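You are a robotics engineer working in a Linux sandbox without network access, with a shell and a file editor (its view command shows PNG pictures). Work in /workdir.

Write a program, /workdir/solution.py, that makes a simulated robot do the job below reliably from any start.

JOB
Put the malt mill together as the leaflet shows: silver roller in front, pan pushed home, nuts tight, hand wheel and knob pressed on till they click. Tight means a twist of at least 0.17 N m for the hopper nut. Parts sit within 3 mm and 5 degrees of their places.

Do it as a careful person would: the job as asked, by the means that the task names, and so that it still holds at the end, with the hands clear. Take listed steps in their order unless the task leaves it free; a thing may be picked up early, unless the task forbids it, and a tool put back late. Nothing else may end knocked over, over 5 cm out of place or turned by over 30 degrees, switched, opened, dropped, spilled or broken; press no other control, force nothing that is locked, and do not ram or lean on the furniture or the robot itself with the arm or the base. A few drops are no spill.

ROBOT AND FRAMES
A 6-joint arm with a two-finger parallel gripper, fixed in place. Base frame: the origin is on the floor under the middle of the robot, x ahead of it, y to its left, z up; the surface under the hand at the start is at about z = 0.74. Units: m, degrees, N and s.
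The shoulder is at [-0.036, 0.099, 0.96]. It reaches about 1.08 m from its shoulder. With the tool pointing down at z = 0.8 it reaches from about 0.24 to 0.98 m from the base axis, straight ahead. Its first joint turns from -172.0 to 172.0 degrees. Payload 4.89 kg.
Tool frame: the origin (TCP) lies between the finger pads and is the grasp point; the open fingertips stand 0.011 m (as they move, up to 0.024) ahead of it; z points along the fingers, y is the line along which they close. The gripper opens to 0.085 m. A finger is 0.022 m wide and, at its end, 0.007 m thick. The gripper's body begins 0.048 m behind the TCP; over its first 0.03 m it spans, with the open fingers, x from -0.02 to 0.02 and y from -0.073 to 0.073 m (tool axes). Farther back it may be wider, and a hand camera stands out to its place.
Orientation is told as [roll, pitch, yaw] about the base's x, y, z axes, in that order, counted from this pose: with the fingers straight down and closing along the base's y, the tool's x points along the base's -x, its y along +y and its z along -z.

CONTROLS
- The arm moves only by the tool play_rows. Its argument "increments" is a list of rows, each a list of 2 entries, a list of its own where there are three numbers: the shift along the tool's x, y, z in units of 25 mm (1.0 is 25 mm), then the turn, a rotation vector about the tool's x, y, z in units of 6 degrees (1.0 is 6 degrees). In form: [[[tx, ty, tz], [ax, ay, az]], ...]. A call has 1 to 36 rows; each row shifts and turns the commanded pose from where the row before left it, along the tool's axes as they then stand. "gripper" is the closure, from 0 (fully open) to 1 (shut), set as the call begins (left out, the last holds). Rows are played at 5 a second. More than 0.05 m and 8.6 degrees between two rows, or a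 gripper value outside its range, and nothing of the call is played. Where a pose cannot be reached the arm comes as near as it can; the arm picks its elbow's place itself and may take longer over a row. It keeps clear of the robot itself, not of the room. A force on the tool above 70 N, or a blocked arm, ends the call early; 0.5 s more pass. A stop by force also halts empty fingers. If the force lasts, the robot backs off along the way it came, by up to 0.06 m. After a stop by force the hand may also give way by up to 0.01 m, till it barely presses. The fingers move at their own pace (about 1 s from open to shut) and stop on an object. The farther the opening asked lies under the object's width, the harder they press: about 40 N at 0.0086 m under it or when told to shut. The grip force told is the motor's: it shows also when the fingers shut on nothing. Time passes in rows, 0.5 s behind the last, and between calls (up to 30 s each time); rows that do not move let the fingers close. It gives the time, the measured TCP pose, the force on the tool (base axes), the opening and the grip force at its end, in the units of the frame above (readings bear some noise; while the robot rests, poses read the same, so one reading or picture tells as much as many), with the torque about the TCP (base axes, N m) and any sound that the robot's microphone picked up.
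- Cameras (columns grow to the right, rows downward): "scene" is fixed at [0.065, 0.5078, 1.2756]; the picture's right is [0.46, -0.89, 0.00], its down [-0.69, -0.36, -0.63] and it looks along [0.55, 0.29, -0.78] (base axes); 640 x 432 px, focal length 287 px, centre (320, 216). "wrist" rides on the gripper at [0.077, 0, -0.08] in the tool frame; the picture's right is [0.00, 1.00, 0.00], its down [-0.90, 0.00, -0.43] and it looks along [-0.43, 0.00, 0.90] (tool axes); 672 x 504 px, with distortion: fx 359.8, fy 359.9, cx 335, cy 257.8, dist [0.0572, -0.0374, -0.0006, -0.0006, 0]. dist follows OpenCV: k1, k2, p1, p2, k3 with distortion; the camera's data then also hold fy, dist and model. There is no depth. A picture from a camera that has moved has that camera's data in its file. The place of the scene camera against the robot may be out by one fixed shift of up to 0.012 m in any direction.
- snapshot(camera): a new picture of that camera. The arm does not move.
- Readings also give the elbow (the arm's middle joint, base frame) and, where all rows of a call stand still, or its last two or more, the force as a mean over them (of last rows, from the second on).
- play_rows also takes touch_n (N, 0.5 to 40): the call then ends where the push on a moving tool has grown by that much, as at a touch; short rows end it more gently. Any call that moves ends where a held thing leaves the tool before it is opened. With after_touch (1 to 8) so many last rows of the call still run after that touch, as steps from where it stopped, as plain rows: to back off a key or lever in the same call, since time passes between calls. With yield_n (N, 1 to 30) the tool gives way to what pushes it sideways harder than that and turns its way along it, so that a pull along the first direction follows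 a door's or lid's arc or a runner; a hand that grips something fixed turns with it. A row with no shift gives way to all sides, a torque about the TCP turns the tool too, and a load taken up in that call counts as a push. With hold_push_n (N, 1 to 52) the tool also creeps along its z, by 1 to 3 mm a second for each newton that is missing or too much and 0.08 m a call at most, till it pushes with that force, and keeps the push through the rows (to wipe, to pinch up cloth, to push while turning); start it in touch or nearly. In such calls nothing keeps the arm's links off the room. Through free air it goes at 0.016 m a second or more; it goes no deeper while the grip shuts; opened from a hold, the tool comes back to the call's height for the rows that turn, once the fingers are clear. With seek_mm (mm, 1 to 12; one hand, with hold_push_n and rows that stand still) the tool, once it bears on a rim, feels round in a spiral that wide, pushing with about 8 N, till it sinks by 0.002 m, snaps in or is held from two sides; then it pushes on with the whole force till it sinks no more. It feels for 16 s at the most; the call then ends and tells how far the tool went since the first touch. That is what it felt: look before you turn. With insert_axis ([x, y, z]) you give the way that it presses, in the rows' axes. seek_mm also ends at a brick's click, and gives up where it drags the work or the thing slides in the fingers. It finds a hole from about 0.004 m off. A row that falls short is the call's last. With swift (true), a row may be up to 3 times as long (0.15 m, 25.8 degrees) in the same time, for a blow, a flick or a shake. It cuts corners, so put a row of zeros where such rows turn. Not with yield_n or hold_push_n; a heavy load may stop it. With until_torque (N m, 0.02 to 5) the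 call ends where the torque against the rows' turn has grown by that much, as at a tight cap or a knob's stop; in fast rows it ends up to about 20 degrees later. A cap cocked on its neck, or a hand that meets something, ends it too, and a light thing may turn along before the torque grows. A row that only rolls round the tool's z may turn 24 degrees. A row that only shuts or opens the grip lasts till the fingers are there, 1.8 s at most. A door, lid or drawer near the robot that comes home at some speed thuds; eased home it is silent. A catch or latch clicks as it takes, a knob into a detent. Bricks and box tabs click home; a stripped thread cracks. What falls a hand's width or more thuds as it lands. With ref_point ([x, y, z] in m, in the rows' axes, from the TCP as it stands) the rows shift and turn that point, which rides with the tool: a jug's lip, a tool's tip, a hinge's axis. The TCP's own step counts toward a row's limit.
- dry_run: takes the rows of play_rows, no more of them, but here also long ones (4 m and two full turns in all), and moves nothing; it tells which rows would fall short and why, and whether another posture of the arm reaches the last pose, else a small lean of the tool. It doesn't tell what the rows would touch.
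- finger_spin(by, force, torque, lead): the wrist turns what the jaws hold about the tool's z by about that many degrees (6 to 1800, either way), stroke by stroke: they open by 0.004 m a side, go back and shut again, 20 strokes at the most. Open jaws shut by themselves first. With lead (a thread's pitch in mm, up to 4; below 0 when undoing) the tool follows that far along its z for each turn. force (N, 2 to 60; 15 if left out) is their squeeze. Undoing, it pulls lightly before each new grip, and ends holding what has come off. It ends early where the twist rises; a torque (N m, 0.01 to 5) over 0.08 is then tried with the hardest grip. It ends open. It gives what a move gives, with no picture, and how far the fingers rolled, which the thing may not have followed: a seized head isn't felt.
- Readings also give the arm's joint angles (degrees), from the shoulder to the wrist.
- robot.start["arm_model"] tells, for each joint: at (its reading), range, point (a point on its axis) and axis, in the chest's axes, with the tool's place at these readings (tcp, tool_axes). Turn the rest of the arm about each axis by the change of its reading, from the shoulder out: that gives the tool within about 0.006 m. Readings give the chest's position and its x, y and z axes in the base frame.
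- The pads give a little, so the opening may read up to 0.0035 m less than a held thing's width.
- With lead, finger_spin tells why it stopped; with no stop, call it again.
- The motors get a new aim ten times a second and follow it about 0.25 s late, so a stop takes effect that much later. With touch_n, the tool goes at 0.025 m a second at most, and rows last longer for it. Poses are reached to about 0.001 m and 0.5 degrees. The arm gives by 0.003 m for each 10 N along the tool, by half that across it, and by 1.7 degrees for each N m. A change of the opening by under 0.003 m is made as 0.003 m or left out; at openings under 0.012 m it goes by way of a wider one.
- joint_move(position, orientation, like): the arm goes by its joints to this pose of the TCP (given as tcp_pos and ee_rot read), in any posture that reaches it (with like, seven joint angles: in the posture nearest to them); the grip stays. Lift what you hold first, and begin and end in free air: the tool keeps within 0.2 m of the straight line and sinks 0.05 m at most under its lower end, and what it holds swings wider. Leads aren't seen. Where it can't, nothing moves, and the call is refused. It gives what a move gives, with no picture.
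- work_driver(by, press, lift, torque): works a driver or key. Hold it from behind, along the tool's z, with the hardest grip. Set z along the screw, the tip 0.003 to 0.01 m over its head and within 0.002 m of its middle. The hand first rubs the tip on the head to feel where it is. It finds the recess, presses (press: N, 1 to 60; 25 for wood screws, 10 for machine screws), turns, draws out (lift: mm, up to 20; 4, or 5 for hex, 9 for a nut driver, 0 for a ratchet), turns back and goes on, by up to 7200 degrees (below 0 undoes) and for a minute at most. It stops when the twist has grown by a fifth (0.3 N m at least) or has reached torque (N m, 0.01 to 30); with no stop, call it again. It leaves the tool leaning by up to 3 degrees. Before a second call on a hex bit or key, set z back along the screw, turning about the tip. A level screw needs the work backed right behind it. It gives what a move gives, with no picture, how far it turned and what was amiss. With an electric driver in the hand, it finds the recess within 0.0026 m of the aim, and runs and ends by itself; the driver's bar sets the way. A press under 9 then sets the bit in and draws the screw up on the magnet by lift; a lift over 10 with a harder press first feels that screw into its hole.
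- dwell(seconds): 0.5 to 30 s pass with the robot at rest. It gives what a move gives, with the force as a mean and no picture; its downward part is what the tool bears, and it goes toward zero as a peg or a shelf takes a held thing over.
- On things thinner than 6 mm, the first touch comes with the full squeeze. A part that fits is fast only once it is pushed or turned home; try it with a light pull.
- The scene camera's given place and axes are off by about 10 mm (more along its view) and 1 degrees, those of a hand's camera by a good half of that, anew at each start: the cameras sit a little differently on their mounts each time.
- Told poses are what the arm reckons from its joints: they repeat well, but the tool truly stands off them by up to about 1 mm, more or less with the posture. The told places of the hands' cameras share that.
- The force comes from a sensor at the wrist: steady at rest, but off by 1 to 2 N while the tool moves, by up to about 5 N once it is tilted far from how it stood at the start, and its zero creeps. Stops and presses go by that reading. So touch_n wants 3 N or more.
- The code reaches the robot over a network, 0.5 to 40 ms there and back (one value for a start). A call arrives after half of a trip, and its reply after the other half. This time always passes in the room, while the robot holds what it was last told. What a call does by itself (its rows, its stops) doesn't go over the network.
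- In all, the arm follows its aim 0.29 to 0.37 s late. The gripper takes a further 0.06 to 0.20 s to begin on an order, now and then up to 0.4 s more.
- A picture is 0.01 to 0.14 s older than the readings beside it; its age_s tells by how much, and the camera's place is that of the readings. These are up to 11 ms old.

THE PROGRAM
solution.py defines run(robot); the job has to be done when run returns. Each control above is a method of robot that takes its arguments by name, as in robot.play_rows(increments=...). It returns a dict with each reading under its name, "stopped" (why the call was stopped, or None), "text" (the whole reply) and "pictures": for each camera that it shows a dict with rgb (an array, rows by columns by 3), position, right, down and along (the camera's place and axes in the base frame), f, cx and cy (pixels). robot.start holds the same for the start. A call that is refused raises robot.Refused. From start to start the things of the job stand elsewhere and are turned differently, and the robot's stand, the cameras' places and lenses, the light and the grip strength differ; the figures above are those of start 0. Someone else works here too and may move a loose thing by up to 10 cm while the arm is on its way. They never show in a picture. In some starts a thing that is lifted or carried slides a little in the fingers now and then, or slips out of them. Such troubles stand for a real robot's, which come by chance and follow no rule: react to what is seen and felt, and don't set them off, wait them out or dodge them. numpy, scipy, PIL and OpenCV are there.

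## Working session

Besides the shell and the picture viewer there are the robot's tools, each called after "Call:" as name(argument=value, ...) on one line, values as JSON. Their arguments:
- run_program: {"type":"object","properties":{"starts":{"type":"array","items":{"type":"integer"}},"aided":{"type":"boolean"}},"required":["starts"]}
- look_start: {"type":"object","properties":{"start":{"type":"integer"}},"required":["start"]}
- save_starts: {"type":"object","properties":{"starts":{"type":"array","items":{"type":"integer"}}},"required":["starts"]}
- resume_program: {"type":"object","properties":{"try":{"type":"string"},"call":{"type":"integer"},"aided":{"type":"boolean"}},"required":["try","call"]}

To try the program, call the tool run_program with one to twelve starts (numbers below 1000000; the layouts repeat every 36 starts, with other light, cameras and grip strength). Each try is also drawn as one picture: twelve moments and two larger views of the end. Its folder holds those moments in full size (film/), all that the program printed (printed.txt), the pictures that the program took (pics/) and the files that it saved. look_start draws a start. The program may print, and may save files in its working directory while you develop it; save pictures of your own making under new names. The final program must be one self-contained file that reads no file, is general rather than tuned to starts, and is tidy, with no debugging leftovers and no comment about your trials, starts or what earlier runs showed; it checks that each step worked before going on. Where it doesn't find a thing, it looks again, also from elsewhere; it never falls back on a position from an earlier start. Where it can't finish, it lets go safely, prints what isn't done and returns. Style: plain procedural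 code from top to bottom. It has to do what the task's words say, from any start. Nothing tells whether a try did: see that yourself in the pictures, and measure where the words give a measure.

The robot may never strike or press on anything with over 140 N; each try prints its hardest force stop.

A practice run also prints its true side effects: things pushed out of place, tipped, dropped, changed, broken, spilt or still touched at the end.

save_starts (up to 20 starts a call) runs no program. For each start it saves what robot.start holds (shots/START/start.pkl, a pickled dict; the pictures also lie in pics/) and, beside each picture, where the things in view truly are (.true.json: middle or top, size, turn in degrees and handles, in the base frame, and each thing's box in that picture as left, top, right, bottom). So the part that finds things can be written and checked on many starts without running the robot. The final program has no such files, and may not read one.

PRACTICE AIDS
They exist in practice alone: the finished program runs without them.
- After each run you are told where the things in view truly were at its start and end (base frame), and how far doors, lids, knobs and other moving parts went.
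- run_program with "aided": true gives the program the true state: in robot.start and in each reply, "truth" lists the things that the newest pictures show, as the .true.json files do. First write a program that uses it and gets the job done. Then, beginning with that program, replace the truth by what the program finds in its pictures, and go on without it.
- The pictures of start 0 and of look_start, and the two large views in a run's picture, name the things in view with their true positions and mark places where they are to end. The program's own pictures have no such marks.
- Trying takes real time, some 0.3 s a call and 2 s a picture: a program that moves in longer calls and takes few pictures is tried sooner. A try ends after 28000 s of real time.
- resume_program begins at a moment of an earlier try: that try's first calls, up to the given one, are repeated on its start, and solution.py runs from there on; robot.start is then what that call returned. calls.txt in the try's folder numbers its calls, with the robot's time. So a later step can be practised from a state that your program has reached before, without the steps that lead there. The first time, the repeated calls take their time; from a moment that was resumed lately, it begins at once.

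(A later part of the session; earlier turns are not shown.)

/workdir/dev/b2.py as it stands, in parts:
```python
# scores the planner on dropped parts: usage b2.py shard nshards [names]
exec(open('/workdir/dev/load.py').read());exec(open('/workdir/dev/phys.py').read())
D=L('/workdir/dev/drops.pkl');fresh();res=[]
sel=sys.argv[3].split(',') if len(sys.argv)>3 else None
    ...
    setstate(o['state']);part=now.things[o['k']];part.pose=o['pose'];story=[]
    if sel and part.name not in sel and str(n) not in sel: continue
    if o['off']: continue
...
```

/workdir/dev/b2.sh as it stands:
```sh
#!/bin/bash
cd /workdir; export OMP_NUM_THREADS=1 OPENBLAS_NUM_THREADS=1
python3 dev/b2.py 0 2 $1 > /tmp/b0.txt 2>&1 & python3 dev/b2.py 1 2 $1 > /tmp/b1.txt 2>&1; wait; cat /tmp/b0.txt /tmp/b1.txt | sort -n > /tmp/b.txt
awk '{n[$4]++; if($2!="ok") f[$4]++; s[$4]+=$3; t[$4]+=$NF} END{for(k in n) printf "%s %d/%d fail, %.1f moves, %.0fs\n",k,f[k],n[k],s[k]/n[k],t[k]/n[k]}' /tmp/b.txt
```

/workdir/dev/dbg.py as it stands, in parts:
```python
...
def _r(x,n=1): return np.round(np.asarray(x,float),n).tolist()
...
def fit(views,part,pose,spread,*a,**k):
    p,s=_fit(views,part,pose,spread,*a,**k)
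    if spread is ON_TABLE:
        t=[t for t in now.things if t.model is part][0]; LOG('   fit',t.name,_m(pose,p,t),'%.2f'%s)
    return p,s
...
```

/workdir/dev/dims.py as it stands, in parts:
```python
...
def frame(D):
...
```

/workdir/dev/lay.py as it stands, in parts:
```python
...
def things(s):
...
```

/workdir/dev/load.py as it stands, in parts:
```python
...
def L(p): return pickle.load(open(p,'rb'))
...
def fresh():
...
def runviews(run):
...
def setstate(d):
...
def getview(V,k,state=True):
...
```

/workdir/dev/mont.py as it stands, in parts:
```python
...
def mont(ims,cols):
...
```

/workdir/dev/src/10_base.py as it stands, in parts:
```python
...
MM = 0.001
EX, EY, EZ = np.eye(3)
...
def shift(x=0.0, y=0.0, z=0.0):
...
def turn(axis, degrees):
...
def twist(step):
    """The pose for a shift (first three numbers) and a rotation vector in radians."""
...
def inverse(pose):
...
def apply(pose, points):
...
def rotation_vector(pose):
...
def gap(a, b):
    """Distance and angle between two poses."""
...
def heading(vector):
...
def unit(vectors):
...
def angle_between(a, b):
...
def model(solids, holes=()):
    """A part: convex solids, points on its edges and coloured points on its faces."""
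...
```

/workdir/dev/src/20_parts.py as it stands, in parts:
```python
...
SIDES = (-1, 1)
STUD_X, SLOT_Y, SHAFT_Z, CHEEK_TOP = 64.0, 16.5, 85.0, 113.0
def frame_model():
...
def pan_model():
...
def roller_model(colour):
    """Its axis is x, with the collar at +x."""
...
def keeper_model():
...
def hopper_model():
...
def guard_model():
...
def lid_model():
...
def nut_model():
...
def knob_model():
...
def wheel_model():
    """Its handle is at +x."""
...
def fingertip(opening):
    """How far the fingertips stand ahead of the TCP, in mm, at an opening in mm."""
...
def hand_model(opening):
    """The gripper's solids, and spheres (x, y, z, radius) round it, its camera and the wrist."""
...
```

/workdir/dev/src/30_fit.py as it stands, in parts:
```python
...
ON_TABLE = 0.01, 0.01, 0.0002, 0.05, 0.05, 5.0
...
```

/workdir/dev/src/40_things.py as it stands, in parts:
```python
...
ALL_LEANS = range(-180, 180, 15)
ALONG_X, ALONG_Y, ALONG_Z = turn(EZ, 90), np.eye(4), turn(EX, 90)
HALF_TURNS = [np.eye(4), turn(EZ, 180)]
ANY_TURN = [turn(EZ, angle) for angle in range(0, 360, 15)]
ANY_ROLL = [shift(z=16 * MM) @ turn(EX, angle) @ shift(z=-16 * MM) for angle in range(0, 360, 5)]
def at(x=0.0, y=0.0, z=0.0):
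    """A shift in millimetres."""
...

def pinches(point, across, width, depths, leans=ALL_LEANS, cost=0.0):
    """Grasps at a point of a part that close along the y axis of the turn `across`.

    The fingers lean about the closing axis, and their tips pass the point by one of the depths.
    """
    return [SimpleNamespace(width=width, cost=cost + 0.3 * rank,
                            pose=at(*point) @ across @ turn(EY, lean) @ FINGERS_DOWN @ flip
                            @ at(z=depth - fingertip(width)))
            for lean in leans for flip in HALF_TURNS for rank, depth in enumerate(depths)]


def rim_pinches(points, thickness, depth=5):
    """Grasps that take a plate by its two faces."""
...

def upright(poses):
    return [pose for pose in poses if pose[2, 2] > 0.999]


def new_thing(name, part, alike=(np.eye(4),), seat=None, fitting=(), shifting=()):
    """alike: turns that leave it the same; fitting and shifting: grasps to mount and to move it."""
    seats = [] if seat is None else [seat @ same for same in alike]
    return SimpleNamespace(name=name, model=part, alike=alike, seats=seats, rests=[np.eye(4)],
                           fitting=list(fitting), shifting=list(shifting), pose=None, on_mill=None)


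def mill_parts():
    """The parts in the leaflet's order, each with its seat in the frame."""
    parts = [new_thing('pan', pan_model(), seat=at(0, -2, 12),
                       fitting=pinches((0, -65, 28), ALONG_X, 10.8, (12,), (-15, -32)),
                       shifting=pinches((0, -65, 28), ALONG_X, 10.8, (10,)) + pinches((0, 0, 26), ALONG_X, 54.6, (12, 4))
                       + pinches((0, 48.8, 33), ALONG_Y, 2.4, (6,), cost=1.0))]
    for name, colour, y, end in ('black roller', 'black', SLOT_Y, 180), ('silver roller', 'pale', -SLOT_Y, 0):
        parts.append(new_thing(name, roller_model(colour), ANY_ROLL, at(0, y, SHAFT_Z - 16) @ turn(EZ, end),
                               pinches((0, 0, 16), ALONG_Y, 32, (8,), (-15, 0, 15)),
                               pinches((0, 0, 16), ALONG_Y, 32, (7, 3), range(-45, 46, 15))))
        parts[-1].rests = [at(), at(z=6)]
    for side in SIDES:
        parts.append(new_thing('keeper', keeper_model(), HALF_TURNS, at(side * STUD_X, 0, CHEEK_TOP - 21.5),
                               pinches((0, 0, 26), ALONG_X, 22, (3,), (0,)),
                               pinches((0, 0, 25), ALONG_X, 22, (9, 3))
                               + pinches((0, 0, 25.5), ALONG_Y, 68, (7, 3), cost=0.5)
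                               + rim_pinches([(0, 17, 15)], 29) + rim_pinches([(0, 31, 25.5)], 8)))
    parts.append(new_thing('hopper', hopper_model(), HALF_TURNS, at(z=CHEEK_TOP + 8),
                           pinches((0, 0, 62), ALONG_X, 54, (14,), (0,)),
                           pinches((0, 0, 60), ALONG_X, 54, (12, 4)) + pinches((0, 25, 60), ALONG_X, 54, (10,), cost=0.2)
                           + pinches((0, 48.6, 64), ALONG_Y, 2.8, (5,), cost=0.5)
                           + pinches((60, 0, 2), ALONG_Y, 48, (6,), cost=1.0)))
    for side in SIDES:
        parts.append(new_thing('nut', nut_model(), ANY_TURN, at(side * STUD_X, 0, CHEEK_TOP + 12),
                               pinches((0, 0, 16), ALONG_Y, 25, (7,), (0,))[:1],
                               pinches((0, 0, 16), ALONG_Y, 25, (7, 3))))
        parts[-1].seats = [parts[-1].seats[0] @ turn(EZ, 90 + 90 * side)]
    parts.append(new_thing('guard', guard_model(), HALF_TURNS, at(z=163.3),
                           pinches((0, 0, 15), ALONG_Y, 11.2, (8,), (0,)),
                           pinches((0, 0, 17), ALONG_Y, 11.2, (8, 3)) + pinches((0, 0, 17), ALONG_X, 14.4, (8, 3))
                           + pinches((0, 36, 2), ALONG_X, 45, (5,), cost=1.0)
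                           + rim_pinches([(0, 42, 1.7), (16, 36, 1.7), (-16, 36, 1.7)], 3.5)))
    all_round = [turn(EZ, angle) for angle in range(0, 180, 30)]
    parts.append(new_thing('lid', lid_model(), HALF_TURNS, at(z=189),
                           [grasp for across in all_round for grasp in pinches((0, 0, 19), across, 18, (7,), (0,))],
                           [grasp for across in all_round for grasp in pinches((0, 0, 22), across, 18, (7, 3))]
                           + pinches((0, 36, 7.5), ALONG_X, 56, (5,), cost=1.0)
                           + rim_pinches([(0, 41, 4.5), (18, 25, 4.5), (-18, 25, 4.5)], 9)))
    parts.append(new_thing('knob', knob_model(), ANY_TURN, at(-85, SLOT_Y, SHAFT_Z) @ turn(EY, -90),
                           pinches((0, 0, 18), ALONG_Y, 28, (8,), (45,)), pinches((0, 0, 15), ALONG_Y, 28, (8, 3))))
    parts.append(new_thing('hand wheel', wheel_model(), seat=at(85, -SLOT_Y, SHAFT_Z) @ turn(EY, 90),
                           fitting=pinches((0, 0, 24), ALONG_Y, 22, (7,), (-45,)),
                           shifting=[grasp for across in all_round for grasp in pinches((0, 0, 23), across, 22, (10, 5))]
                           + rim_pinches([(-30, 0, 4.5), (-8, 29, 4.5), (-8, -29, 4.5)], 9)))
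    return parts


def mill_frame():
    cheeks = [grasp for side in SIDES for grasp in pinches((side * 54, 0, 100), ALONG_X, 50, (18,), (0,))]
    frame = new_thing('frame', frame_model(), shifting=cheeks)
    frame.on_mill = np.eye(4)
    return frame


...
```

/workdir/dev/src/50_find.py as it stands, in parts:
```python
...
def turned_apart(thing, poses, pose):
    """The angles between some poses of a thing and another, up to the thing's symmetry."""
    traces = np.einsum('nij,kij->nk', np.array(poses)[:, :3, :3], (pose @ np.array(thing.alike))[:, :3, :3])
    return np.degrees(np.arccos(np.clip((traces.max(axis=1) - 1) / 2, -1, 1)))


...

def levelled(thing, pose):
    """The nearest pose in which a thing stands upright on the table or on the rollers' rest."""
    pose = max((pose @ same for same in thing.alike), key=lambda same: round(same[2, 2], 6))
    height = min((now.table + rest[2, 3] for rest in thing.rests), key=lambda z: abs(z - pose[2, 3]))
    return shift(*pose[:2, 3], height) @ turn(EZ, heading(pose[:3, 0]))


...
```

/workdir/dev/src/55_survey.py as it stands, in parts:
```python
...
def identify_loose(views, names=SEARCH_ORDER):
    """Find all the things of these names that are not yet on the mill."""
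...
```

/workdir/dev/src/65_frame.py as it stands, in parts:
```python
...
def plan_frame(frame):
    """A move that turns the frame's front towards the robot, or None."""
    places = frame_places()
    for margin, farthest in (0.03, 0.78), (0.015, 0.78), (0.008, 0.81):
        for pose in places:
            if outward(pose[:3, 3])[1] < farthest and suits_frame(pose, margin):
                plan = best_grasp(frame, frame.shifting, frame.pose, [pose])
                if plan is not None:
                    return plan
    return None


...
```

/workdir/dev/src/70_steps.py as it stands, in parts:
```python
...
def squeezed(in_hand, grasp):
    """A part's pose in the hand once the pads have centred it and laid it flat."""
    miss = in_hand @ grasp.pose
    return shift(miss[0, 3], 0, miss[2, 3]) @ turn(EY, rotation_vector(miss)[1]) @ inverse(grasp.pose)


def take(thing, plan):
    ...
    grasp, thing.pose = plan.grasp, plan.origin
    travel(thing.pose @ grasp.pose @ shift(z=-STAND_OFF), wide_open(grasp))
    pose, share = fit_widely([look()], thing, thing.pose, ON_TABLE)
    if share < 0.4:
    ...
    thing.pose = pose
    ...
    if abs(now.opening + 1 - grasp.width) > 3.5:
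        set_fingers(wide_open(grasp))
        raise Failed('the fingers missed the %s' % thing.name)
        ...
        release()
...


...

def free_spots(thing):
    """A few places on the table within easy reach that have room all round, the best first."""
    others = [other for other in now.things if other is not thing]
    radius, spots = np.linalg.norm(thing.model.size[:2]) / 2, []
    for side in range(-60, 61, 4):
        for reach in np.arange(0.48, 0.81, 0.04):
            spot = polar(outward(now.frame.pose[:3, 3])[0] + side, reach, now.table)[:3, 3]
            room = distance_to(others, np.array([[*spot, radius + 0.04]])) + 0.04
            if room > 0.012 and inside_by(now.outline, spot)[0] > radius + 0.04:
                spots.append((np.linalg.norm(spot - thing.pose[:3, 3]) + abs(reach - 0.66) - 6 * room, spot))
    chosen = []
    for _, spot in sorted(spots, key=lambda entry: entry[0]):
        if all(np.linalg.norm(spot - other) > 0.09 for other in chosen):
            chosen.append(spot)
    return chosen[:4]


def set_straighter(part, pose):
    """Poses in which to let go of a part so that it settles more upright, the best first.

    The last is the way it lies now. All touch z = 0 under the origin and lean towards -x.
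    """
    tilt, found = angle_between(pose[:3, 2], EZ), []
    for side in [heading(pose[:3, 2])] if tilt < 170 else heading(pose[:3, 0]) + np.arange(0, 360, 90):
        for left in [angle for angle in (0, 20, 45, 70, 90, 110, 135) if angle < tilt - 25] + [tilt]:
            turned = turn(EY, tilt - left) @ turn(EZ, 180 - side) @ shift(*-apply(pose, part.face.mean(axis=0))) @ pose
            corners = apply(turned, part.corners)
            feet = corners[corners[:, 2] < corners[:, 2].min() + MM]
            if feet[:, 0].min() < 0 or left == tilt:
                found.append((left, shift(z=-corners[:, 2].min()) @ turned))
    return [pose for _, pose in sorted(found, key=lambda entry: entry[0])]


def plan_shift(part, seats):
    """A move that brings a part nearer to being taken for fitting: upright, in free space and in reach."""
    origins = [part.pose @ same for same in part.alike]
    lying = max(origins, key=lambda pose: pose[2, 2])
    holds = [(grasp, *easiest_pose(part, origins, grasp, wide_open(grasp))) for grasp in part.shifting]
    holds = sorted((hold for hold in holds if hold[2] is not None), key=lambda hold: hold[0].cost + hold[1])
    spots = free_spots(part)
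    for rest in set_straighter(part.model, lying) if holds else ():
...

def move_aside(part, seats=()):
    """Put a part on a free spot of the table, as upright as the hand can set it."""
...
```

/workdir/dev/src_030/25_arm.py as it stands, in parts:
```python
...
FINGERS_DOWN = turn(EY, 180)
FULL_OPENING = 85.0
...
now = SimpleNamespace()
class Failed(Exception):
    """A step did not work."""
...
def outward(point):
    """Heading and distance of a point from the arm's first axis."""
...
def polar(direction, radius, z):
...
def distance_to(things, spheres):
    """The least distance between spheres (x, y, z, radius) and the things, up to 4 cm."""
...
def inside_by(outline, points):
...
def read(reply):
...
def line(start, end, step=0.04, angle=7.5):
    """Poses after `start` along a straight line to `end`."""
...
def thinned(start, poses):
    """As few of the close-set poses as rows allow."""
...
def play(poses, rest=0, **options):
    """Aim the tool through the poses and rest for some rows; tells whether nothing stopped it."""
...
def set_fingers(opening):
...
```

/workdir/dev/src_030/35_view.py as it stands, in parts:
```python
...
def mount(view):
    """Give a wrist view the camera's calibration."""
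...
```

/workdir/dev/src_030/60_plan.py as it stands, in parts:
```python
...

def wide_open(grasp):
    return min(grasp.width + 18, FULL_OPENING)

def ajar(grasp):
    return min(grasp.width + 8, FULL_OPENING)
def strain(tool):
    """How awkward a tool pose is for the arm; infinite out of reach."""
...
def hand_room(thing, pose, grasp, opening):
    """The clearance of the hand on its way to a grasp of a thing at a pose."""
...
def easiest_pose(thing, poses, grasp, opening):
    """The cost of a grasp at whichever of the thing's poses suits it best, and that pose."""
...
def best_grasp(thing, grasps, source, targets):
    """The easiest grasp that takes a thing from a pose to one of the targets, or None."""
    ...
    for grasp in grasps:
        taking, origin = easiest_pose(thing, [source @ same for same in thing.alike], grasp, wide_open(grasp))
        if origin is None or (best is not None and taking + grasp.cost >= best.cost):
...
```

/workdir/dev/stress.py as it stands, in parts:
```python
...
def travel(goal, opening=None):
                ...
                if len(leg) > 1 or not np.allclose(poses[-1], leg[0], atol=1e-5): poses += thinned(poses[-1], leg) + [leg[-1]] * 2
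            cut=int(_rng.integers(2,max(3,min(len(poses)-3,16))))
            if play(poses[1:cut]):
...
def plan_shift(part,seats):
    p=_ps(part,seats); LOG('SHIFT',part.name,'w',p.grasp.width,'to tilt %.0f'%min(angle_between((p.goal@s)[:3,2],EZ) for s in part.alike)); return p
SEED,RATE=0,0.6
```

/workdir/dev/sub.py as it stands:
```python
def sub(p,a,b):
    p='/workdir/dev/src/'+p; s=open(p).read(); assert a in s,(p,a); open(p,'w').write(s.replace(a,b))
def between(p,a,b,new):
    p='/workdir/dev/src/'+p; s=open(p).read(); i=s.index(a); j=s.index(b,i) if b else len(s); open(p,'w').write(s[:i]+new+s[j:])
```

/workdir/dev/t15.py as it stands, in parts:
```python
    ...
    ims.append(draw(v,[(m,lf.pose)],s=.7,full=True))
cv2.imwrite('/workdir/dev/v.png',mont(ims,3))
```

```bash
cd /workdir && cp -r dev/src dev/src_031b && cat > /tmp/p.py <<'EOF'
exec(open('dev/sub.py').read())
sub('40_things.py','''    seats = [] if seat is None else [seat @ same for same in alike]
''','''    seats = [] if seat is None else [seat @ same for same in alike]
    for grasps, spare in (fitting, 18), (shifting, 8):
        for grasp in grasps:
            grasp.opening = min(grasp.width + spare, FULL_OPENING)
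''')
sub('40_things.py',"alike=alike, seats","alike=np.array(alike), seats")
sub('40_things.py',"frame_model(), shifting=cheeks)","frame_model(), fitting=cheeks)")
sub('65_frame.py',"frame.shifting","frame.fitting")
sub('50_find.py',"(pose @ np.array(thing.alike))","(pose @ thing.alike)")
between('60_plan.py','def wide_open(','def ajar(','')
sub('60_plan.py',"[source @ same for same in thing.alike], grasp, wide_open(grasp))","source @ thing.alike, grasp, grasp.opening)")
sub('70_steps.py',"wide_open(grasp))\n    pose, share","grasp.opening)\n    pose, share")
sub('70_steps.py',"set_fingers(wide_open(grasp))","set_fingers(grasp.opening)")
sub('50_find.py','''    pose = max((pose @ same for same in thing.alike), key=lambda same: round(same[2, 2], 6))
    height''','''    pose = most_upright(thing, pose)
    height''')
sub('50_find.py','def levelled(','''def most_upright(thing, pose):
    return max(pose @ thing.alike, key=lambda same: round(same[2, 2], 6))


def levelled(''')
between('70_steps.py','def free_spots(','def move_aside(','''def free_spots(thing):
    """A few places on the table within easy reach that have room all round, the best first."""
    others = [other for other in now.things if other is not thing]
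    radius, spots = np.linalg.norm(thing.model.size[:2]) / 2, []
    for side in range(-60, 61, 4):
        for reach in np.arange(0.48, 0.81, 0.04):
            spot = polar(outward(now.frame.pose[:3, 3])[0] + side, reach, now.table)[:3, 3]
            room = distance_to(others, np.array([[*spot, radius + 0.04]])) + 0.04
            if room > 0.012 and inside_by(now.outline, spot)[0] > radius + 0.05:
                spots.append((np.linalg.norm(spot - thing.pose[:3, 3]) + abs(reach - 0.66) - 6 * room, spot))
    chosen = []
    for _, spot in sorted(spots, key=lambda entry: entry[0]):
        if all(np.linalg.norm(spot - other) > 0.08 for other in chosen):
            chosen.append(spot)
    return chosen[:6]


def tilt_of(pose):
    return angle_between(pose[:3, 2], EZ)


def put_on_table(part, pose):
    """The pose shifted so that the part touches the table with its middle over the origin."""
    pose = shift(*-apply(pose, part.model.middle)) @ pose
    return shift(z=now.table - apply(pose, part.model.corners)[:, 2].min()) @ pose


def toppled(part, pose):
    """How a part comes to rest that is let go at a pose."""
    from_centre = part.model.corners - part.model.face.mean(axis=0)
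    for step in np.r_[[3.0] * 40, 0.8 ** np.arange(-4, 12)]:
        corners = from_centre @ pose[:3, :3].T
        pose = turn(unit(np.cross(corners[corners[:, 2].argmin()], EZ)), step) @ pose
    pose = most_upright(part, pose)
    return put_on_table(part, levelled(part, pose) if tilt_of(pose) < 8 else pose)


def straighter(part, pose):
    """Pairs of a pose in which to let go of a part and the more upright one that it topples to."""
    tilt, found = tilt_of(pose), []
    for side in [heading(pose[:3, 2])] if tilt < 170 else heading(pose[:3, 0]) + np.arange(0, 360, 45):
        axis = turn(EZ, side)[:3, 1]
        for left in [angle for angle in (0, 15, 30, 45, 60, 75, 90, 100, 110, 120, 135) if angle < tilt]:
            rest = put_on_table(part, turn(axis, left - tilt) @ pose)
            ends = [toppled(part, turn(axis, more) @ rest) for more in (0, 8)]
            if max(map(tilt_of, ends)) <= max(tilt - 25, 1):
                found.append((rest, ends[0]))
    return sorted(found, key=lambda pair: round(tilt_of(pair[1]) / 20) * 1000 + tilt_of(pair[0]))


def keep_off_table(tools, opening):
    """Which of the tool poses lean little enough and keep the hand off the table."""
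    hand = hand_model(round(opening)).spheres
    lowest = tools[:, 2, 3] + (tools[:, 2, :3] @ hand[:, :3].T - hand[:, 3]).min(axis=1)
    return (lowest > now.table + 1.2 * MM) & (tools[:, 2, 2] < -0.41)


def holds_for(part, pose, rest):
    """The grasps (cost, grasp, origin) of a part at a pose with which it could be put down at rest."""
    origins = pose @ part.alike
    for grasp in part.shifting:
        free = keep_off_table(origins @ grasp.pose, grasp.opening)
        free &= keep_off_table(rest @ part.alike @ grasp.pose, grasp.opening)
        cost, origin = easiest_pose(part, origins[free], grasp, grasp.opening)
        if origin is not None:
            yield cost + grasp.cost, grasp, origin


def can_go_on(part, pose, seats):
    """Whether a part at a pose can be taken for fitting or be set straighter."""
    if tilt_of(pose) < 1:
        return not seats or best_grasp(part, part.fitting, pose, seats) is not None
    return any(any(holds_for(part, pose, rest)) for rest, _ in straighter(part, pose))


def plan_shift(part, seats):
    """A move that brings a part nearer to being taken for fitting: upright, in free space and in reach."""
    lying, spots = most_upright(part, part.pose), free_spots(part)
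    rests = straighter(part, lying) + [(put_on_table(part, lying), toppled(part, lying))]
    for choosy in True, False:
        for rest, end in rests:
            holds = sorted(holds_for(part, lying, rest), key=lambda hold: hold[0])[:12]
            for spot in spots if holds else ():
                moves = [(strain(move @ rest @ inverse(lying) @ origin @ grasp.pose) + cost, move, grasp, origin)
                         for move in (shift(*spot[:2]) @ turn(EZ, yaw) for yaw in range(0, 360, 30))
                         for cost, grasp, origin in holds]
                dead_ends = []
                for cost, move, grasp, origin in sorted(moves, key=lambda entry: entry[0]):
                    goal = move @ rest @ inverse(lying) @ origin
                    if cost == np.inf or any(move is other for other in dead_ends):
                        continue
                    if hand_room(part, goal, grasp, grasp.opening) > MM:
                        if not choosy or can_go_on(part, move @ end, seats):
                            return SimpleNamespace(grasp=grasp, origin=origin, goal=goal)
                        dead_ends.append(move)
    raise Failed('the hand cannot get at the %s' % part.name)


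''')
sub('40_things.py',"pinches((0, 0, 16), ALONG_Y, 32, (7, 3), range(-45, 46, 15))))","""[grasp for x in (0, -15, 15)
                                for grasp in pinches((x, 0, 16), ALONG_Y, 32, (7, 3), range(-45, 46, 15), abs(x) / 30)]))""")
sub('40_things.py',"pinches((0, 0, 16), ALONG_Y, 25, (7, 3))))","pinches((0, 0, 16), ALONG_Y, 25, (7, 3)) + pinches((0, 0, 12), ALONG_Z, 24, (6, 2), (0,), 1.0)))")
sub('40_things.py',"pinches((0, 0, 15), ALONG_Y, 28, (8, 3))))","\n                           pinches((0, 0, 15), ALONG_Y, 28, (8, 3)) + pinches((0, 0, 13), ALONG_Z, 26, (7, 2), (0,), 1.0)))")
sub('40_things.py',"(45,)), \n","(45,)),\n")
sub('40_things.py',"+ rim_pinches([(0, 17, 15)], 29)","+ pinches((0, 24, 25.5), ALONG_X, 22, (4,), cost=0.7) + pinches((0, 16.5, 8), ALONG_X, 22, (4,), cost=0.7)\n                               + pinches((0, 0, 8), ALONG_Y, 42.4, (5,), cost=0.7)\n                               + rim_pinches([(0, 17, 15)], 29)")
EOF
python3 /tmp/p.py; grep -n "wide_open" dev/src/*; sed -i "s/    if sel and part.name not in sel and str(n) not in sel: continue/    if sel and part.name.replace(' ','_') not in sel and str(n) not in sel: continue/" dev/b2.py; cp /tmp/b.txt /tmp/b_old.txt; F=$(grep -v ' ok ' /tmp/b_old.txt | cut -d' ' -f1 | tr '\n' ','); echo $F > /tmp/F; time timeout 570 dev/b2.sh $F; cut -c1-140 /tmp/b.txt | sort -k4,4
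```

```text
pan 2/2 fail, 0.0 moves, 0s
guard 1/1 fail, 0.0 moves, 4s
nut 4/26 fail, 1.7 moves, 1s
lid 1/1 fail, 0.0 moves, 2s
black_roller 1/2 fail, 0.5 moves, 2s
hand_wheel 2/2 fail, 0.0 moves, 1s
silver_roller 2/7 fail, 0.7 moves, 7s
keeper 1/6 fail, 1.2 moves, 1s
439 ok 1 black_roller [56 197 16] t2 w32>0=0 1s
457 NOGET 0 black_roller [237 117 16] t1  3s
15 NOGET 0 guard [-120 -4 12] t180  4s
164 NOGET 0 hand_wheel [175 7 13] t148  1s
348 NOGET 0 hand_wheel [189 -35 12] t148  1s
128 ok 1 keeper [82 -89 15] t180 w22>75=0 1s
221 ok 1 keeper [28 -167 15] t180 w22>75=0 1s
332 NOGET 0 keeper [-115 -28 11] t90  1s
425 ok 1 keeper [-92 -90 15] t180 w22>75=0 1s
444 ok 2 keeper [178 -108 11] t90 w68>90=90 w68>0=0 1s
86 ok 2 keeper [31 -80 19] t74 w42.4>74=90 w68>0=0 1s
254 NOGET 0 lid [-29 129 15] t139  2s
113 ok 2 nut [-27 -154 12] t180 w25>100=90 w25>0=0 1s
115 ok 2 nut [110 -22 12] t90 w24>90=90 w25>15=0 1s
13 ok 2 nut [-112 -128 12] t180 w25>100=90 w25>0=0 1s
178 ok 2 nut [-36 -189 13] t180 w25>100=90 w25>0=0 1s
179 ok 3 nut [-37 -82 17] t143 w25>143=180 w25>100=90 w25>0=0 3s
181 ok 2 nut [62 -167 12] t180 w25>100=90 w25>0=0 1s
248 NOGET 0 nut [-46 8 137] t90  3s
249 ok 2 nut [-16 -177 13] t90 w24>90=90 w25>0=0 1s
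272 ok 2 nut [-148 -125 12] t180 w25>100=90 w25>0=0 1s
273 ok 2 nut [-51 -156 12] t90 w24>90=90 w25>0=0 1s
29 ok 2 nut [-145 -26 13] t90 w25>45=90 w25>15=0 1s
296 ok 2 nut [51 -151 12] t180 w25>100=90 w25>0=0 1s
297 ok 2 nut [37 -86 12] t90 w24>90=90 w25>0=0 1s
31 ok 3 nut [10 -86 16] t145 w25>145=180 w25>100=90 w25>0=0 3s
317 NOGET 0 nut [48 -10 137] t90  4s
386 ok 1 nut [-200 -44 13] t90 w25>30=0 0s
388 ok 2 nut [-48 -160 12] t180 w25>100=90 w25>0=0 1s
428 ok 2 nut [-184 -79 12] t180 w25>100=90 w25>0=0 1s
429 NOGET 0 nut [-100 -7 13] t90  1s
430 ok 2 nut [-71 -96 13] t180 w25>100=90 w25>0=0 1s
446 ok 1 nut [-163 -92 13] t90 w25>30=0 0s
448 NOGET 0 nut [6 -87 13] t90  1s
466 ok 2 nut [-94 -201 12] t180 w25>100=90 w25>0=0 1s
467 ok 2 nut [-99 -66 12] t180 w25>100=90 w25>30=0 1s
72 ok 2 nut [-67 -169 12] t180 w25>100=90 w25>0=0 1s
92 ok 2 nut [-42 -167 12] t180 w25>100=90 w25>0=0 1s
191 NOGET 0 pan [-143 -122 28] t90  0s
305 NOGET 0 pan [24 -112 33] t90  0s
126 ok 1 silver_roller [62 -184 16] t0 w32>0=0 4s
147 ok 1 silver_roller [24 -92 16] t1 w32>0=0 3s
171 ok 1 silver_roller [267 -212 15] t2 w32>0=0 3s
23 NOGET 0 silver_roller [6 -38 72] t35  25s
330 NOGET 0 silver_roller [8 -99 16] t2  6s
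378 ok 1 silver_roller [12 -91 16] t1 w32>0=0 3s
423 ok 1 silver_roller [-10 -94 16] t2 w32>0=0 3s
real	1m4.568s
user	1m38.629s
sys	0m0.169s
```

```bash
cd /workdir && cat > dev/b3.py <<'EOF'
# draws dropped cases
exec(open('/workdir/dev/load.py').read())
D=L('/workdir/dev/drops.pkl');fresh();ims=[]
COL={'green':(60,150,60),'yellow':(0,210,230),'red':(40,40,220),'pale':(200,200,200),'black':(70,70,70),'mixed':(230,180,150)}
def paint(c,az,el,S=330,sc=1.1):
    R=(turn(EX,-(90-el))@turn(EZ,-az))[:3,:3];Z=np.full((S,S),-9.);im=np.full((S,S,3),255,np.uint8)
    for t in now.things:
        if t.pose is None: continue
        for b in t.model.solids:
            P=(apply(t.pose,b.corners)-c)@R.T;h=ConvexHull(P)
            for s,e in zip(h.simplices,h.equations):
                if e[2]<1e-3: continue
                m=np.zeros((S,S),np.uint8);cv2.fillConvexPoly(m,(np.c_[S/2+P[s,0]*1000*sc,S/2-P[s,1]*1000*sc]).astype(np.int32),1)
                v,u=np.nonzero(m);z=np.clip(-(e[0]*(u-S/2)/1000/sc-e[1]*(v-S/2)/1000/sc+e[3])/e[2],P[s,2].min(),P[s,2].max());k=z>Z[v,u]
                col=np.array((255,0,255) if t is part else COL[b.colour])*(0.55+0.45*abs(e[:3]@unit(np.array([.3,.5,.8]))))
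                Z[v[k],u[k]]=z[k];im[v[k],u[k]]=col
    return im
for n in map(int,sys.argv[1].split(',')):
    o=D[n];setstate(o['state']);part=now.things[o['k']];part.pose=o['pose'];c=apply(part.pose,part.model.middle)
    im=paint(c,outward(c)[0]-90+15,55);cv2.putText(im,'%d %s r%.2f'%(n,part.name,outward(c)[1]),(3,15),0,.5,(0,0,0));ims.append(im)
cv2.imwrite('/workdir/dev/v.png',mont(ims,5))
EOF
python3 dev/b3.py $(grep -v ' ok ' /tmp/b.txt | cut -d' ' -f1 | paste -sd,)
```

```text
(no output)
```

View /workdir/dev/v.png

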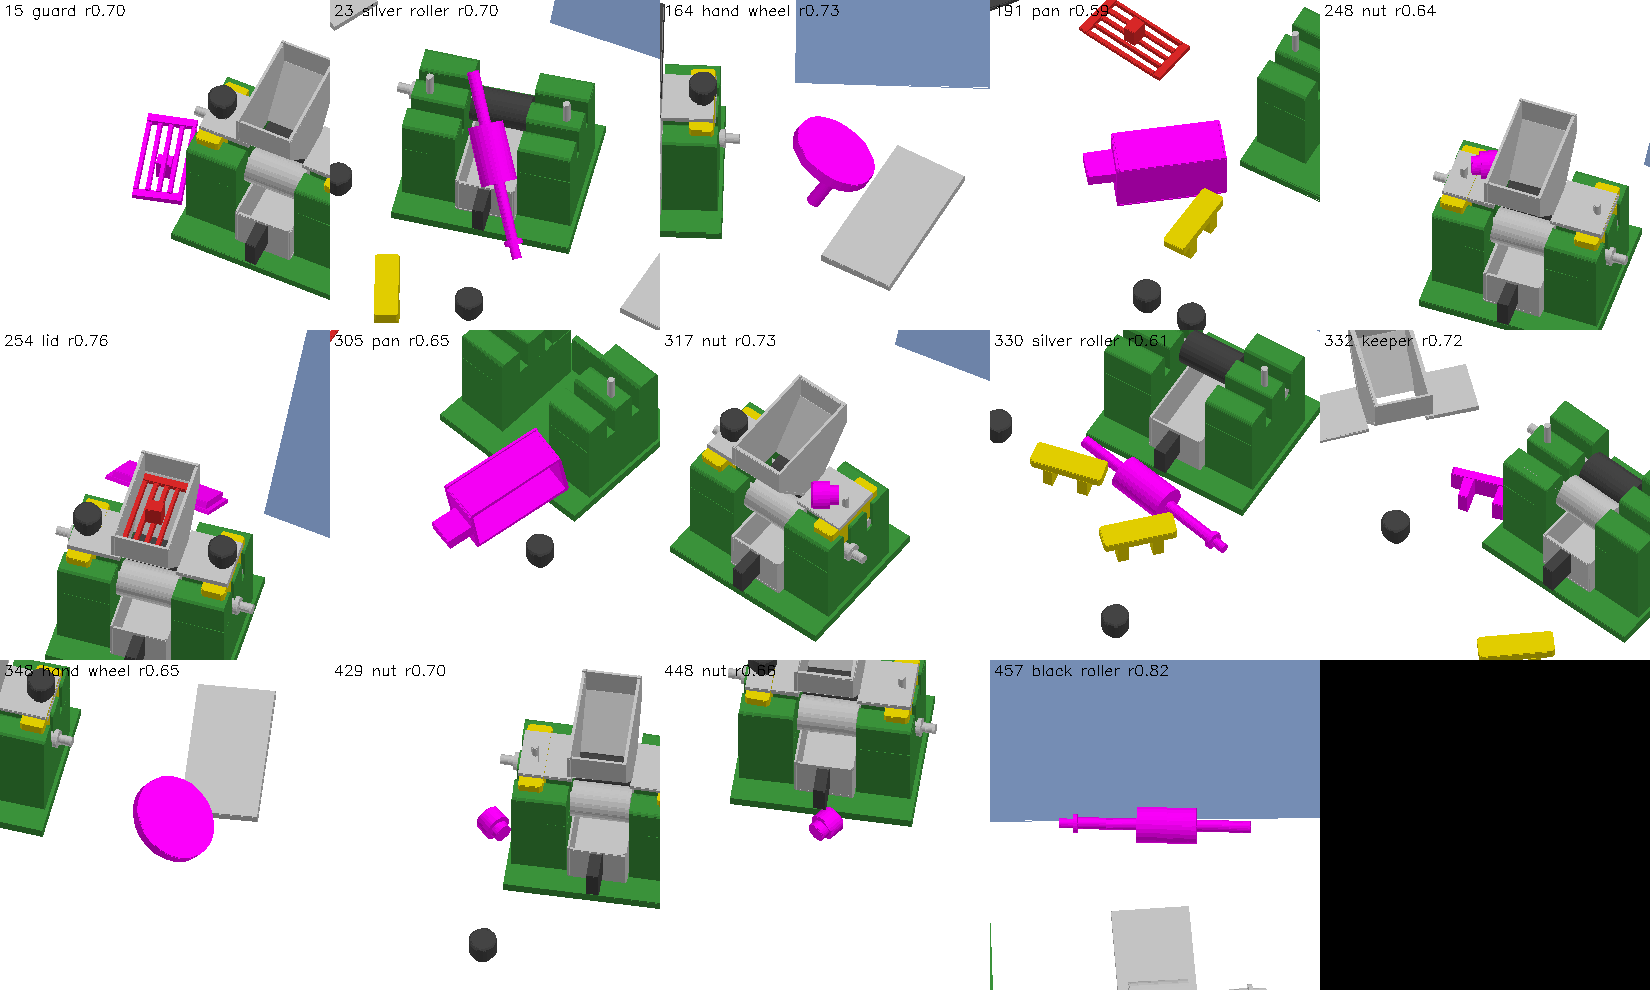

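```bash
cd /workdir && cat > /tmp/p.py <<'EOF'
exec(open('dev/sub.py').read())
between('40_things.py','def pinches(','def upright(','''def pinches(points, across, width, depths, leans=ALL_LEANS, cost=0.0):
    """Grasps at points of a part that close along the y axis of the turn `across`.

    The fingers lean about the closing axis, and their tips pass the point by one of the depths.
    """
    poses = [(rank, at(*point) @ across @ turn(EY, lean) @ FINGERS_DOWN @ flip @ at(z=depth - fingertip(width)))
             for point in np.atleast_2d(points) for lean in leans for flip in HALF_TURNS
             for rank, depth in enumerate(depths)]
    return [SimpleNamespace(pose=pose, square=pose, width=width, cost=cost + 0.3 * rank) for rank, pose in poses]


def all_round(point, width, depths, leans=ALL_LEANS, cost=0.0):
    """Grasps from any side across an upright cylinder."""
    return [grasp for angle in range(0, 180, 30) for grasp in pinches(point, turn(EZ, angle), width, depths, leans, cost)]


''')
between('40_things.py','def mill_parts(','def mill_frame(','''def new_pan():
    shifting = (pinches((0, -65, 28), ALONG_X, 10.8, (10,)) + pinches((0, 0, 26), ALONG_X, 54.6, (12, 4))
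                + pinches([(0, -30, 21), (0, 30, 21)], ALONG_X, 54.6, (6,), cost=0.5)
                + pinches((0, 48.8, 33), ALONG_Y, 2.4, (6,), cost=1.0)
                + pinches([(x, y, 20.8) for x in (-20, 20) for y in (-25, 0, 25)], ALONG_Z, 41.7, (6,), cost=1.0))
    return new_thing('pan', pan_model(), seat=at(0, -2, 12), shifting=shifting,
                     fitting=pinches((0, -65, 28), ALONG_X, 10.8, (12,), (-15, -32)))


def new_roller(name, colour, seat):
    leans = range(-45, 46, 15)
    shifting = (pinches((0, 0, 16), ALONG_Y, 32, (7, 3), leans)
                + pinches([(-18, 0, 16), (18, 0, 16)], ALONG_Y, 32, (7, 2), leans, 0.6))
    roller = new_thing(name, roller_model(colour), ANY_ROLL, seat,
                       pinches((0, 0, 16), ALONG_Y, 32, (8,), (-15, 0, 15)), shifting)
    roller.rests = [at(), at(z=6)]
    return roller


def new_keeper(side):
    shifting = (pinches((0, 0, 25), ALONG_X, 22, (9, 3)) + pinches((0, 0, 25.5), ALONG_Y, 68, (7, 3), cost=0.5)
                + pinches([(0, 24, 25.5), (0, 16.5, 8)], ALONG_X, 22, (4,), cost=0.7)
                + pinches((0, 0, 8), ALONG_Y, 42.4, (5,), cost=0.7)
                + pinches((0, 17, 15), ALONG_Z, 29, (5,), cost=1.0)
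                + pinches((0, 31, 25.5), ALONG_Z, 8, (5,), cost=1.0))
    return new_thing('keeper', keeper_model(), HALF_TURNS, at(side * STUD_X, 0, CHEEK_TOP - 21.5),
                     pinches((0, 0, 26), ALONG_X, 22, (3,), (0,)), shifting)


def new_hopper():
    shifting = (pinches((0, 0, 60), ALONG_X, 54, (12, 4)) + pinches((0, 25, 60), ALONG_X, 54, (10,), cost=0.2)
                + pinches((0, 48.6, 64), ALONG_Y, 2.8, (5,), cost=0.5)
                + pinches((60, 0, 2), ALONG_Y, 48, (6,), cost=1.0))
    return new_thing('hopper', hopper_model(), HALF_TURNS, at(z=CHEEK_TOP + 8),
                     pinches((0, 0, 62), ALONG_X, 54, (14,), (0,)), shifting)


def new_nut(side):
    shifting = pinches((0, 0, 16), ALONG_Y, 25, (7, 3)) + pinches((0, 0, 12), ALONG_Z, 24, (6, 2), (0,), 1.0)
    nut = new_thing('nut', nut_model(), ANY_TURN, None, pinches((0, 0, 16), ALONG_Y, 25, (7,), (0,))[:1], shifting)
    nut.seats = [at(side * STUD_X, 0, CHEEK_TOP + 12) @ turn(EZ, 90 + 90 * side)]
    return nut


def new_guard():
    shifting = (pinches((0, 0, 17), ALONG_Y, 11.2, (8, 3)) + pinches((0, 0, 17), ALONG_X, 14.4, (8, 3))
                + pinches([(0, 36, 2), (0, 10, 2)], ALONG_X, 45, (5,), cost=1.0)
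                + pinches([(0, 42, 1.7), (16, 36, 1.7), (-16, 36, 1.7)], ALONG_Z, 3.5, (5,), cost=1.0))
    return new_thing('guard', guard_model(), HALF_TURNS, at(z=163.3),
                     pinches((0, 0, 15), ALONG_Y, 11.2, (8,), (0,)), shifting)


def new_lid():
    shifting = (all_round((0, 0, 22), 18, (7, 3)) + pinches([(0, 36, 7.5), (0, 0, 7.5)], ALONG_X, 56, (5,), cost=1.0)
                + pinches([(0, 41, 4.5)] + [(x, y, 4.5) for x in (-18, 18) for y in (0, 38)], ALONG_Z, 9, (5,), cost=1.0))
    return new_thing('lid', lid_model(), HALF_TURNS, at(z=189), all_round((0, 0, 19), 18, (7,), (0,)), shifting)


def new_knob():
    shifting = pinches((0, 0, 15), ALONG_Y, 28, (8, 3)) + pinches((0, 0, 13), ALONG_Z, 26, (7, 2), (0,), 1.0)
    return new_thing('knob', knob_model(), ANY_TURN, at(-85, SLOT_Y, SHAFT_Z) @ turn(EY, -90),
                     pinches((0, 0, 18), ALONG_Y, 28, (8,), (45,)), shifting)


def new_wheel():
    rim = [apply(turn(EZ, angle), (31, 0, 4.5)) for angle in range(45, 316, 45)]
    shifting = (all_round((0, 0, 23), 22, (10, 5)) + pinches(rim, ALONG_Z, 9, (5,), cost=1.0)
                + all_round((0, 0, 4.5), 80, (5,), cost=1.5))
    return new_thing('hand wheel', wheel_model(), seat=at(85, -SLOT_Y, SHAFT_Z) @ turn(EY, 90), shifting=shifting,
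                     fitting=pinches((0, 0, 24), ALONG_Y, 22, (7,), (-45,)))


def mill_parts():
    """The parts in the leaflet's order, each with its seat in the frame."""
    return [new_pan(), new_roller('black roller', 'black', at(0, SLOT_Y, SHAFT_Z - 16) @ turn(EZ, 180)),
            new_roller('silver roller', 'pale', at(0, -SLOT_Y, SHAFT_Z - 16)), new_keeper(-1), new_keeper(1),
            new_hopper(), new_nut(-1), new_nut(1), new_guard(), new_lid(), new_knob(), new_wheel()]


''')
sub('40_things.py',"[grasp for side in SIDES for grasp in pinches((side * 54, 0, 100), ALONG_X, 50, (18,), (0,))]","pinches([(-54, 0, 100), (54, 0, 100)], ALONG_X, 50, (18,), (0,))")
sub('70_steps.py',"""    miss = in_hand @ grasp.pose
    return shift(miss[0, 3], 0, miss[2, 3]) @ turn(EY, rotation_vector(miss)[1]) @ inverse(grasp.pose)""","""    miss = in_hand @ grasp.square
    return shift(miss[0, 3], 0, miss[2, 3]) @ turn(EY, rotation_vector(miss)[1]) @ inverse(grasp.square)""")
between('70_steps.py','def holds_for(','def move_aside(','''def askew(grasps, count):
    """Grasps that come at a part a little askew, so that the closing pads turn it square."""
    for index in now.chance.integers(len(grasps), size=count):
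        grasp, step = grasps[index], now.chance.normal(size=6)
        pads = at(z=fingertip(grasp.width) - 5)
        miss = pads @ twist(step * (3 * MM, 3 * MM, MM, 0.25, 0.1, 0.25)) @ inverse(pads)
        yield SimpleNamespace(pose=grasp.pose @ miss, square=grasp.pose, width=grasp.width, cost=step @ step / 3,
                              opening=min(grasp.width + now.chance.uniform(5, 18), FULL_OPENING))


def holds_for(part, grasps, pose, rest):
    """The holds (cost, grasp, origin) on a part at a pose with which it could be put down at rest."""
    origins = pose @ part.alike
    for grasp in grasps:
        free = keep_off_table(origins @ grasp.pose, grasp.opening)
        free &= keep_off_table(rest @ part.alike @ grasp.square, grasp.opening)
        cost, origin = easiest_pose(part, origins[free], grasp, grasp.opening)
        if origin is not None:
            yield cost + grasp.cost, grasp, origin


def can_go_on(part, pose, seats):
    """Whether a part at a pose can be taken for fitting or be set straighter."""
    if tilt_of(pose) < 1:
        return not seats or best_grasp(part, part.fitting, pose, seats) is not None
    return any(any(holds_for(part, part.shifting, pose, rest)) for rest, _ in straighter(part, pose))


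def shifts(part, grasps, lying, rest):
    """Plans that put a part down at rest on a free spot, each with the shift and turn that take it there."""
    holds = sorted(holds_for(part, grasps, lying, rest), key=lambda hold: hold[0])[:12]
    for spot in free_spots(part) if holds else ():
        plans = []
        for place in (shift(*spot[:2]) @ turn(EZ, yaw) for yaw in range(0, 360, 30)):
            for cost, grasp, origin in holds:
                goal = place @ rest @ inverse(lying) @ origin
                plans.append(SimpleNamespace(grasp=grasp, origin=origin, goal=goal, place=place,
                                             cost=cost + strain(goal @ grasp.square)))
        offered = []
        for plan in sorted(plans, key=lambda plan: plan.cost):
            if plan.cost < np.inf and not any(plan.place is place for place in offered) and \\
                    hand_room(part, plan.goal, SimpleNamespace(pose=plan.grasp.square), ajar(plan.grasp)) > MM:
                offered.append(plan.place)
                yield plan


def plan_shift(part, seats):
    """A move that brings a part nearer to being taken for fitting: upright, in free space and in reach."""
    lying, fallback = most_upright(part, part.pose), None
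    as_it_lies = put_on_table(part, lying), toppled(part, lying)
    for rest, end in straighter(part, lying) + [as_it_lies]:
        for plan in shifts(part, part.shifting, lying, rest):
            if can_go_on(part, plan.place @ end, seats):
                return plan
            fallback = fallback or plan
    for _ in range(3):
        grasps = askew(part.shifting, 12000 // (len(part.alike) + 3))
        fallback = fallback or next(shifts(part, grasps, lying, as_it_lies[0]), None)
    if fallback is None:
        raise Failed('the hand cannot get at the %s' % part.name)
    return fallback


''')
EOF
python3 /tmp/p.py; F=$(grep -v ' ok ' /tmp/b.txt | cut -d' ' -f1 | tr '\n' ','); time timeout 570 dev/b2.sh $F >/dev/null; cut -c1-140 /tmp/b.txt | sort -k4,4
```

```text
457 ok 1 black_roller [237 117 16] t1 w32>0=0 2s
15 ok 2 guard [-120 -4 12] t180 w45>180=180 w45>75=0 6s
164 ok 2 hand_wheel [175 7 13] t148 w80>148=148 w9>30=0 2s
348 ok 1 hand_wheel [189 -35 12] t148 w9>30=0 0s
332 ok 2 keeper [-115 -28 11] t90 w29>90=90 w68>0=0 1s
254 NOGET 0 lid [-29 129 15] t139  4s
248 ok 2 nut [-46 8 137] t90 w25>90=90 w25>0=0 3s
317 ok 2 nut [48 -10 137] t90 w25>90=90 w25>0=0 3s
429 ok 2 nut [-100 -7 13] t90 w25>90=90 w25>0=0 1s
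448 ok 2 nut [6 -87 13] t90 w24>90=90 w25>0=0 1s
191 ok 1 pan [-143 -122 28] t90 w41.7>30=0 1s
305 ok 1 pan [24 -112 33] t90 w41.7>30=0 1s
23 NOGET 0 silver_roller [6 -38 72] t35  36s
330 ok 1 silver_roller [8 -99 16] t2 w32>0=0 6s
real	0m50.128s
user	1m8.291s
sys	0m0.116s
```

```bash
cd /workdir && cat > /tmp/p.py <<'EOF'
exec(open('dev/sub.py').read())
between('25_arm.py','def thinned(','def play(','''def thinned(start, poses):
    """As few of the close-set poses as rows allow; a load is carried at half the pace."""
    kept, step = [start], 0.045 if now.held is None else 0.025
    for pose, following in zip(poses, poses[1:]):
        distance, angle = gap(kept[-1], following)
        if distance > step - 0.005 or angle > 7.5:
            kept += line(kept[-1], pose, step, 8.0)
    return kept[1:] + line(kept[-1], poses[-1], step, 8.0)


''')
EOF
python3 /tmp/p.py
python3 - <<'EOF'
s=open('/workdir/dev/stress.py').read()
s=s.replace("min(len(poses)-3,16)","min(len(poses)-3,34)").replace("SEED,RATE=0,0.6","SEED,RATE=1,0.6\ndef print(*a,file=None,**k):\n    import builtins\n    if file or not str(a[0]).startswith('Attempt'): builtins.print(*a,file=file,**k)")
s=s.replace("p.grasp.width,'to tilt","p.grasp.width if p.grasp.pose is p.grasp.square else -p.grasp.width,'to tilt")
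open('/workdir/dev/stress.py','w').write(s)
s=open('/workdir/dev/dbg.py').read()
s=s.replace("    if spread is ON_TABLE:\n","    if spread is ON_TABLE and s>0.5:\n")
open('/workdir/dev/dbg.py','w').write(s)
EOF
cat > /tmp/d.py <<'EOF'
exec(open('/workdir/dev/load.py').read())
# leaflet as a wedge: is it still found at the same place?
for run in ['031_start14','031_start16','031_start28','031_start33','030_start10','029_start3']:
    V=runviews(run);ks=[k for k in V if k<=30];d=L(sorted(glob.glob(V[ks[0]]['folder']+'/state_30.pkl') or glob.glob(V[ks[0]]['folder']+'/state_2*.pkl'))[0])
    views=[getview(V,k,False) for k in ks];setstate(d);[mount(v) for v in views];old=[t.pose for t in now.things]
    identify_loose(views);print(run,len(views),[(t.name,_r(gap(t.pose,o)[0]/MM,0)) if t.pose is not None else (t.name,None) for t,o in zip(now.things,old) if t.pose is None or gap(t.pose,o)[0]>1.5*MM or t.name=='leaflet'])
EOF
python3 /tmp/d.py; dev/build.sh dev/dbg.py dev/stress.py
```

```text
031_start14 15 [('leaflet', 1.0)]
031_start16 15 [('leaflet', 6.0)]
031_start28 15 [('leaflet', 2.0)]
031_start33 15 [('leaflet', 1.0)]
030_start10 15 [('leaflet', 5.0)]
029_start3 15 [('leaflet', 5.0)]
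2170 solution.py
```

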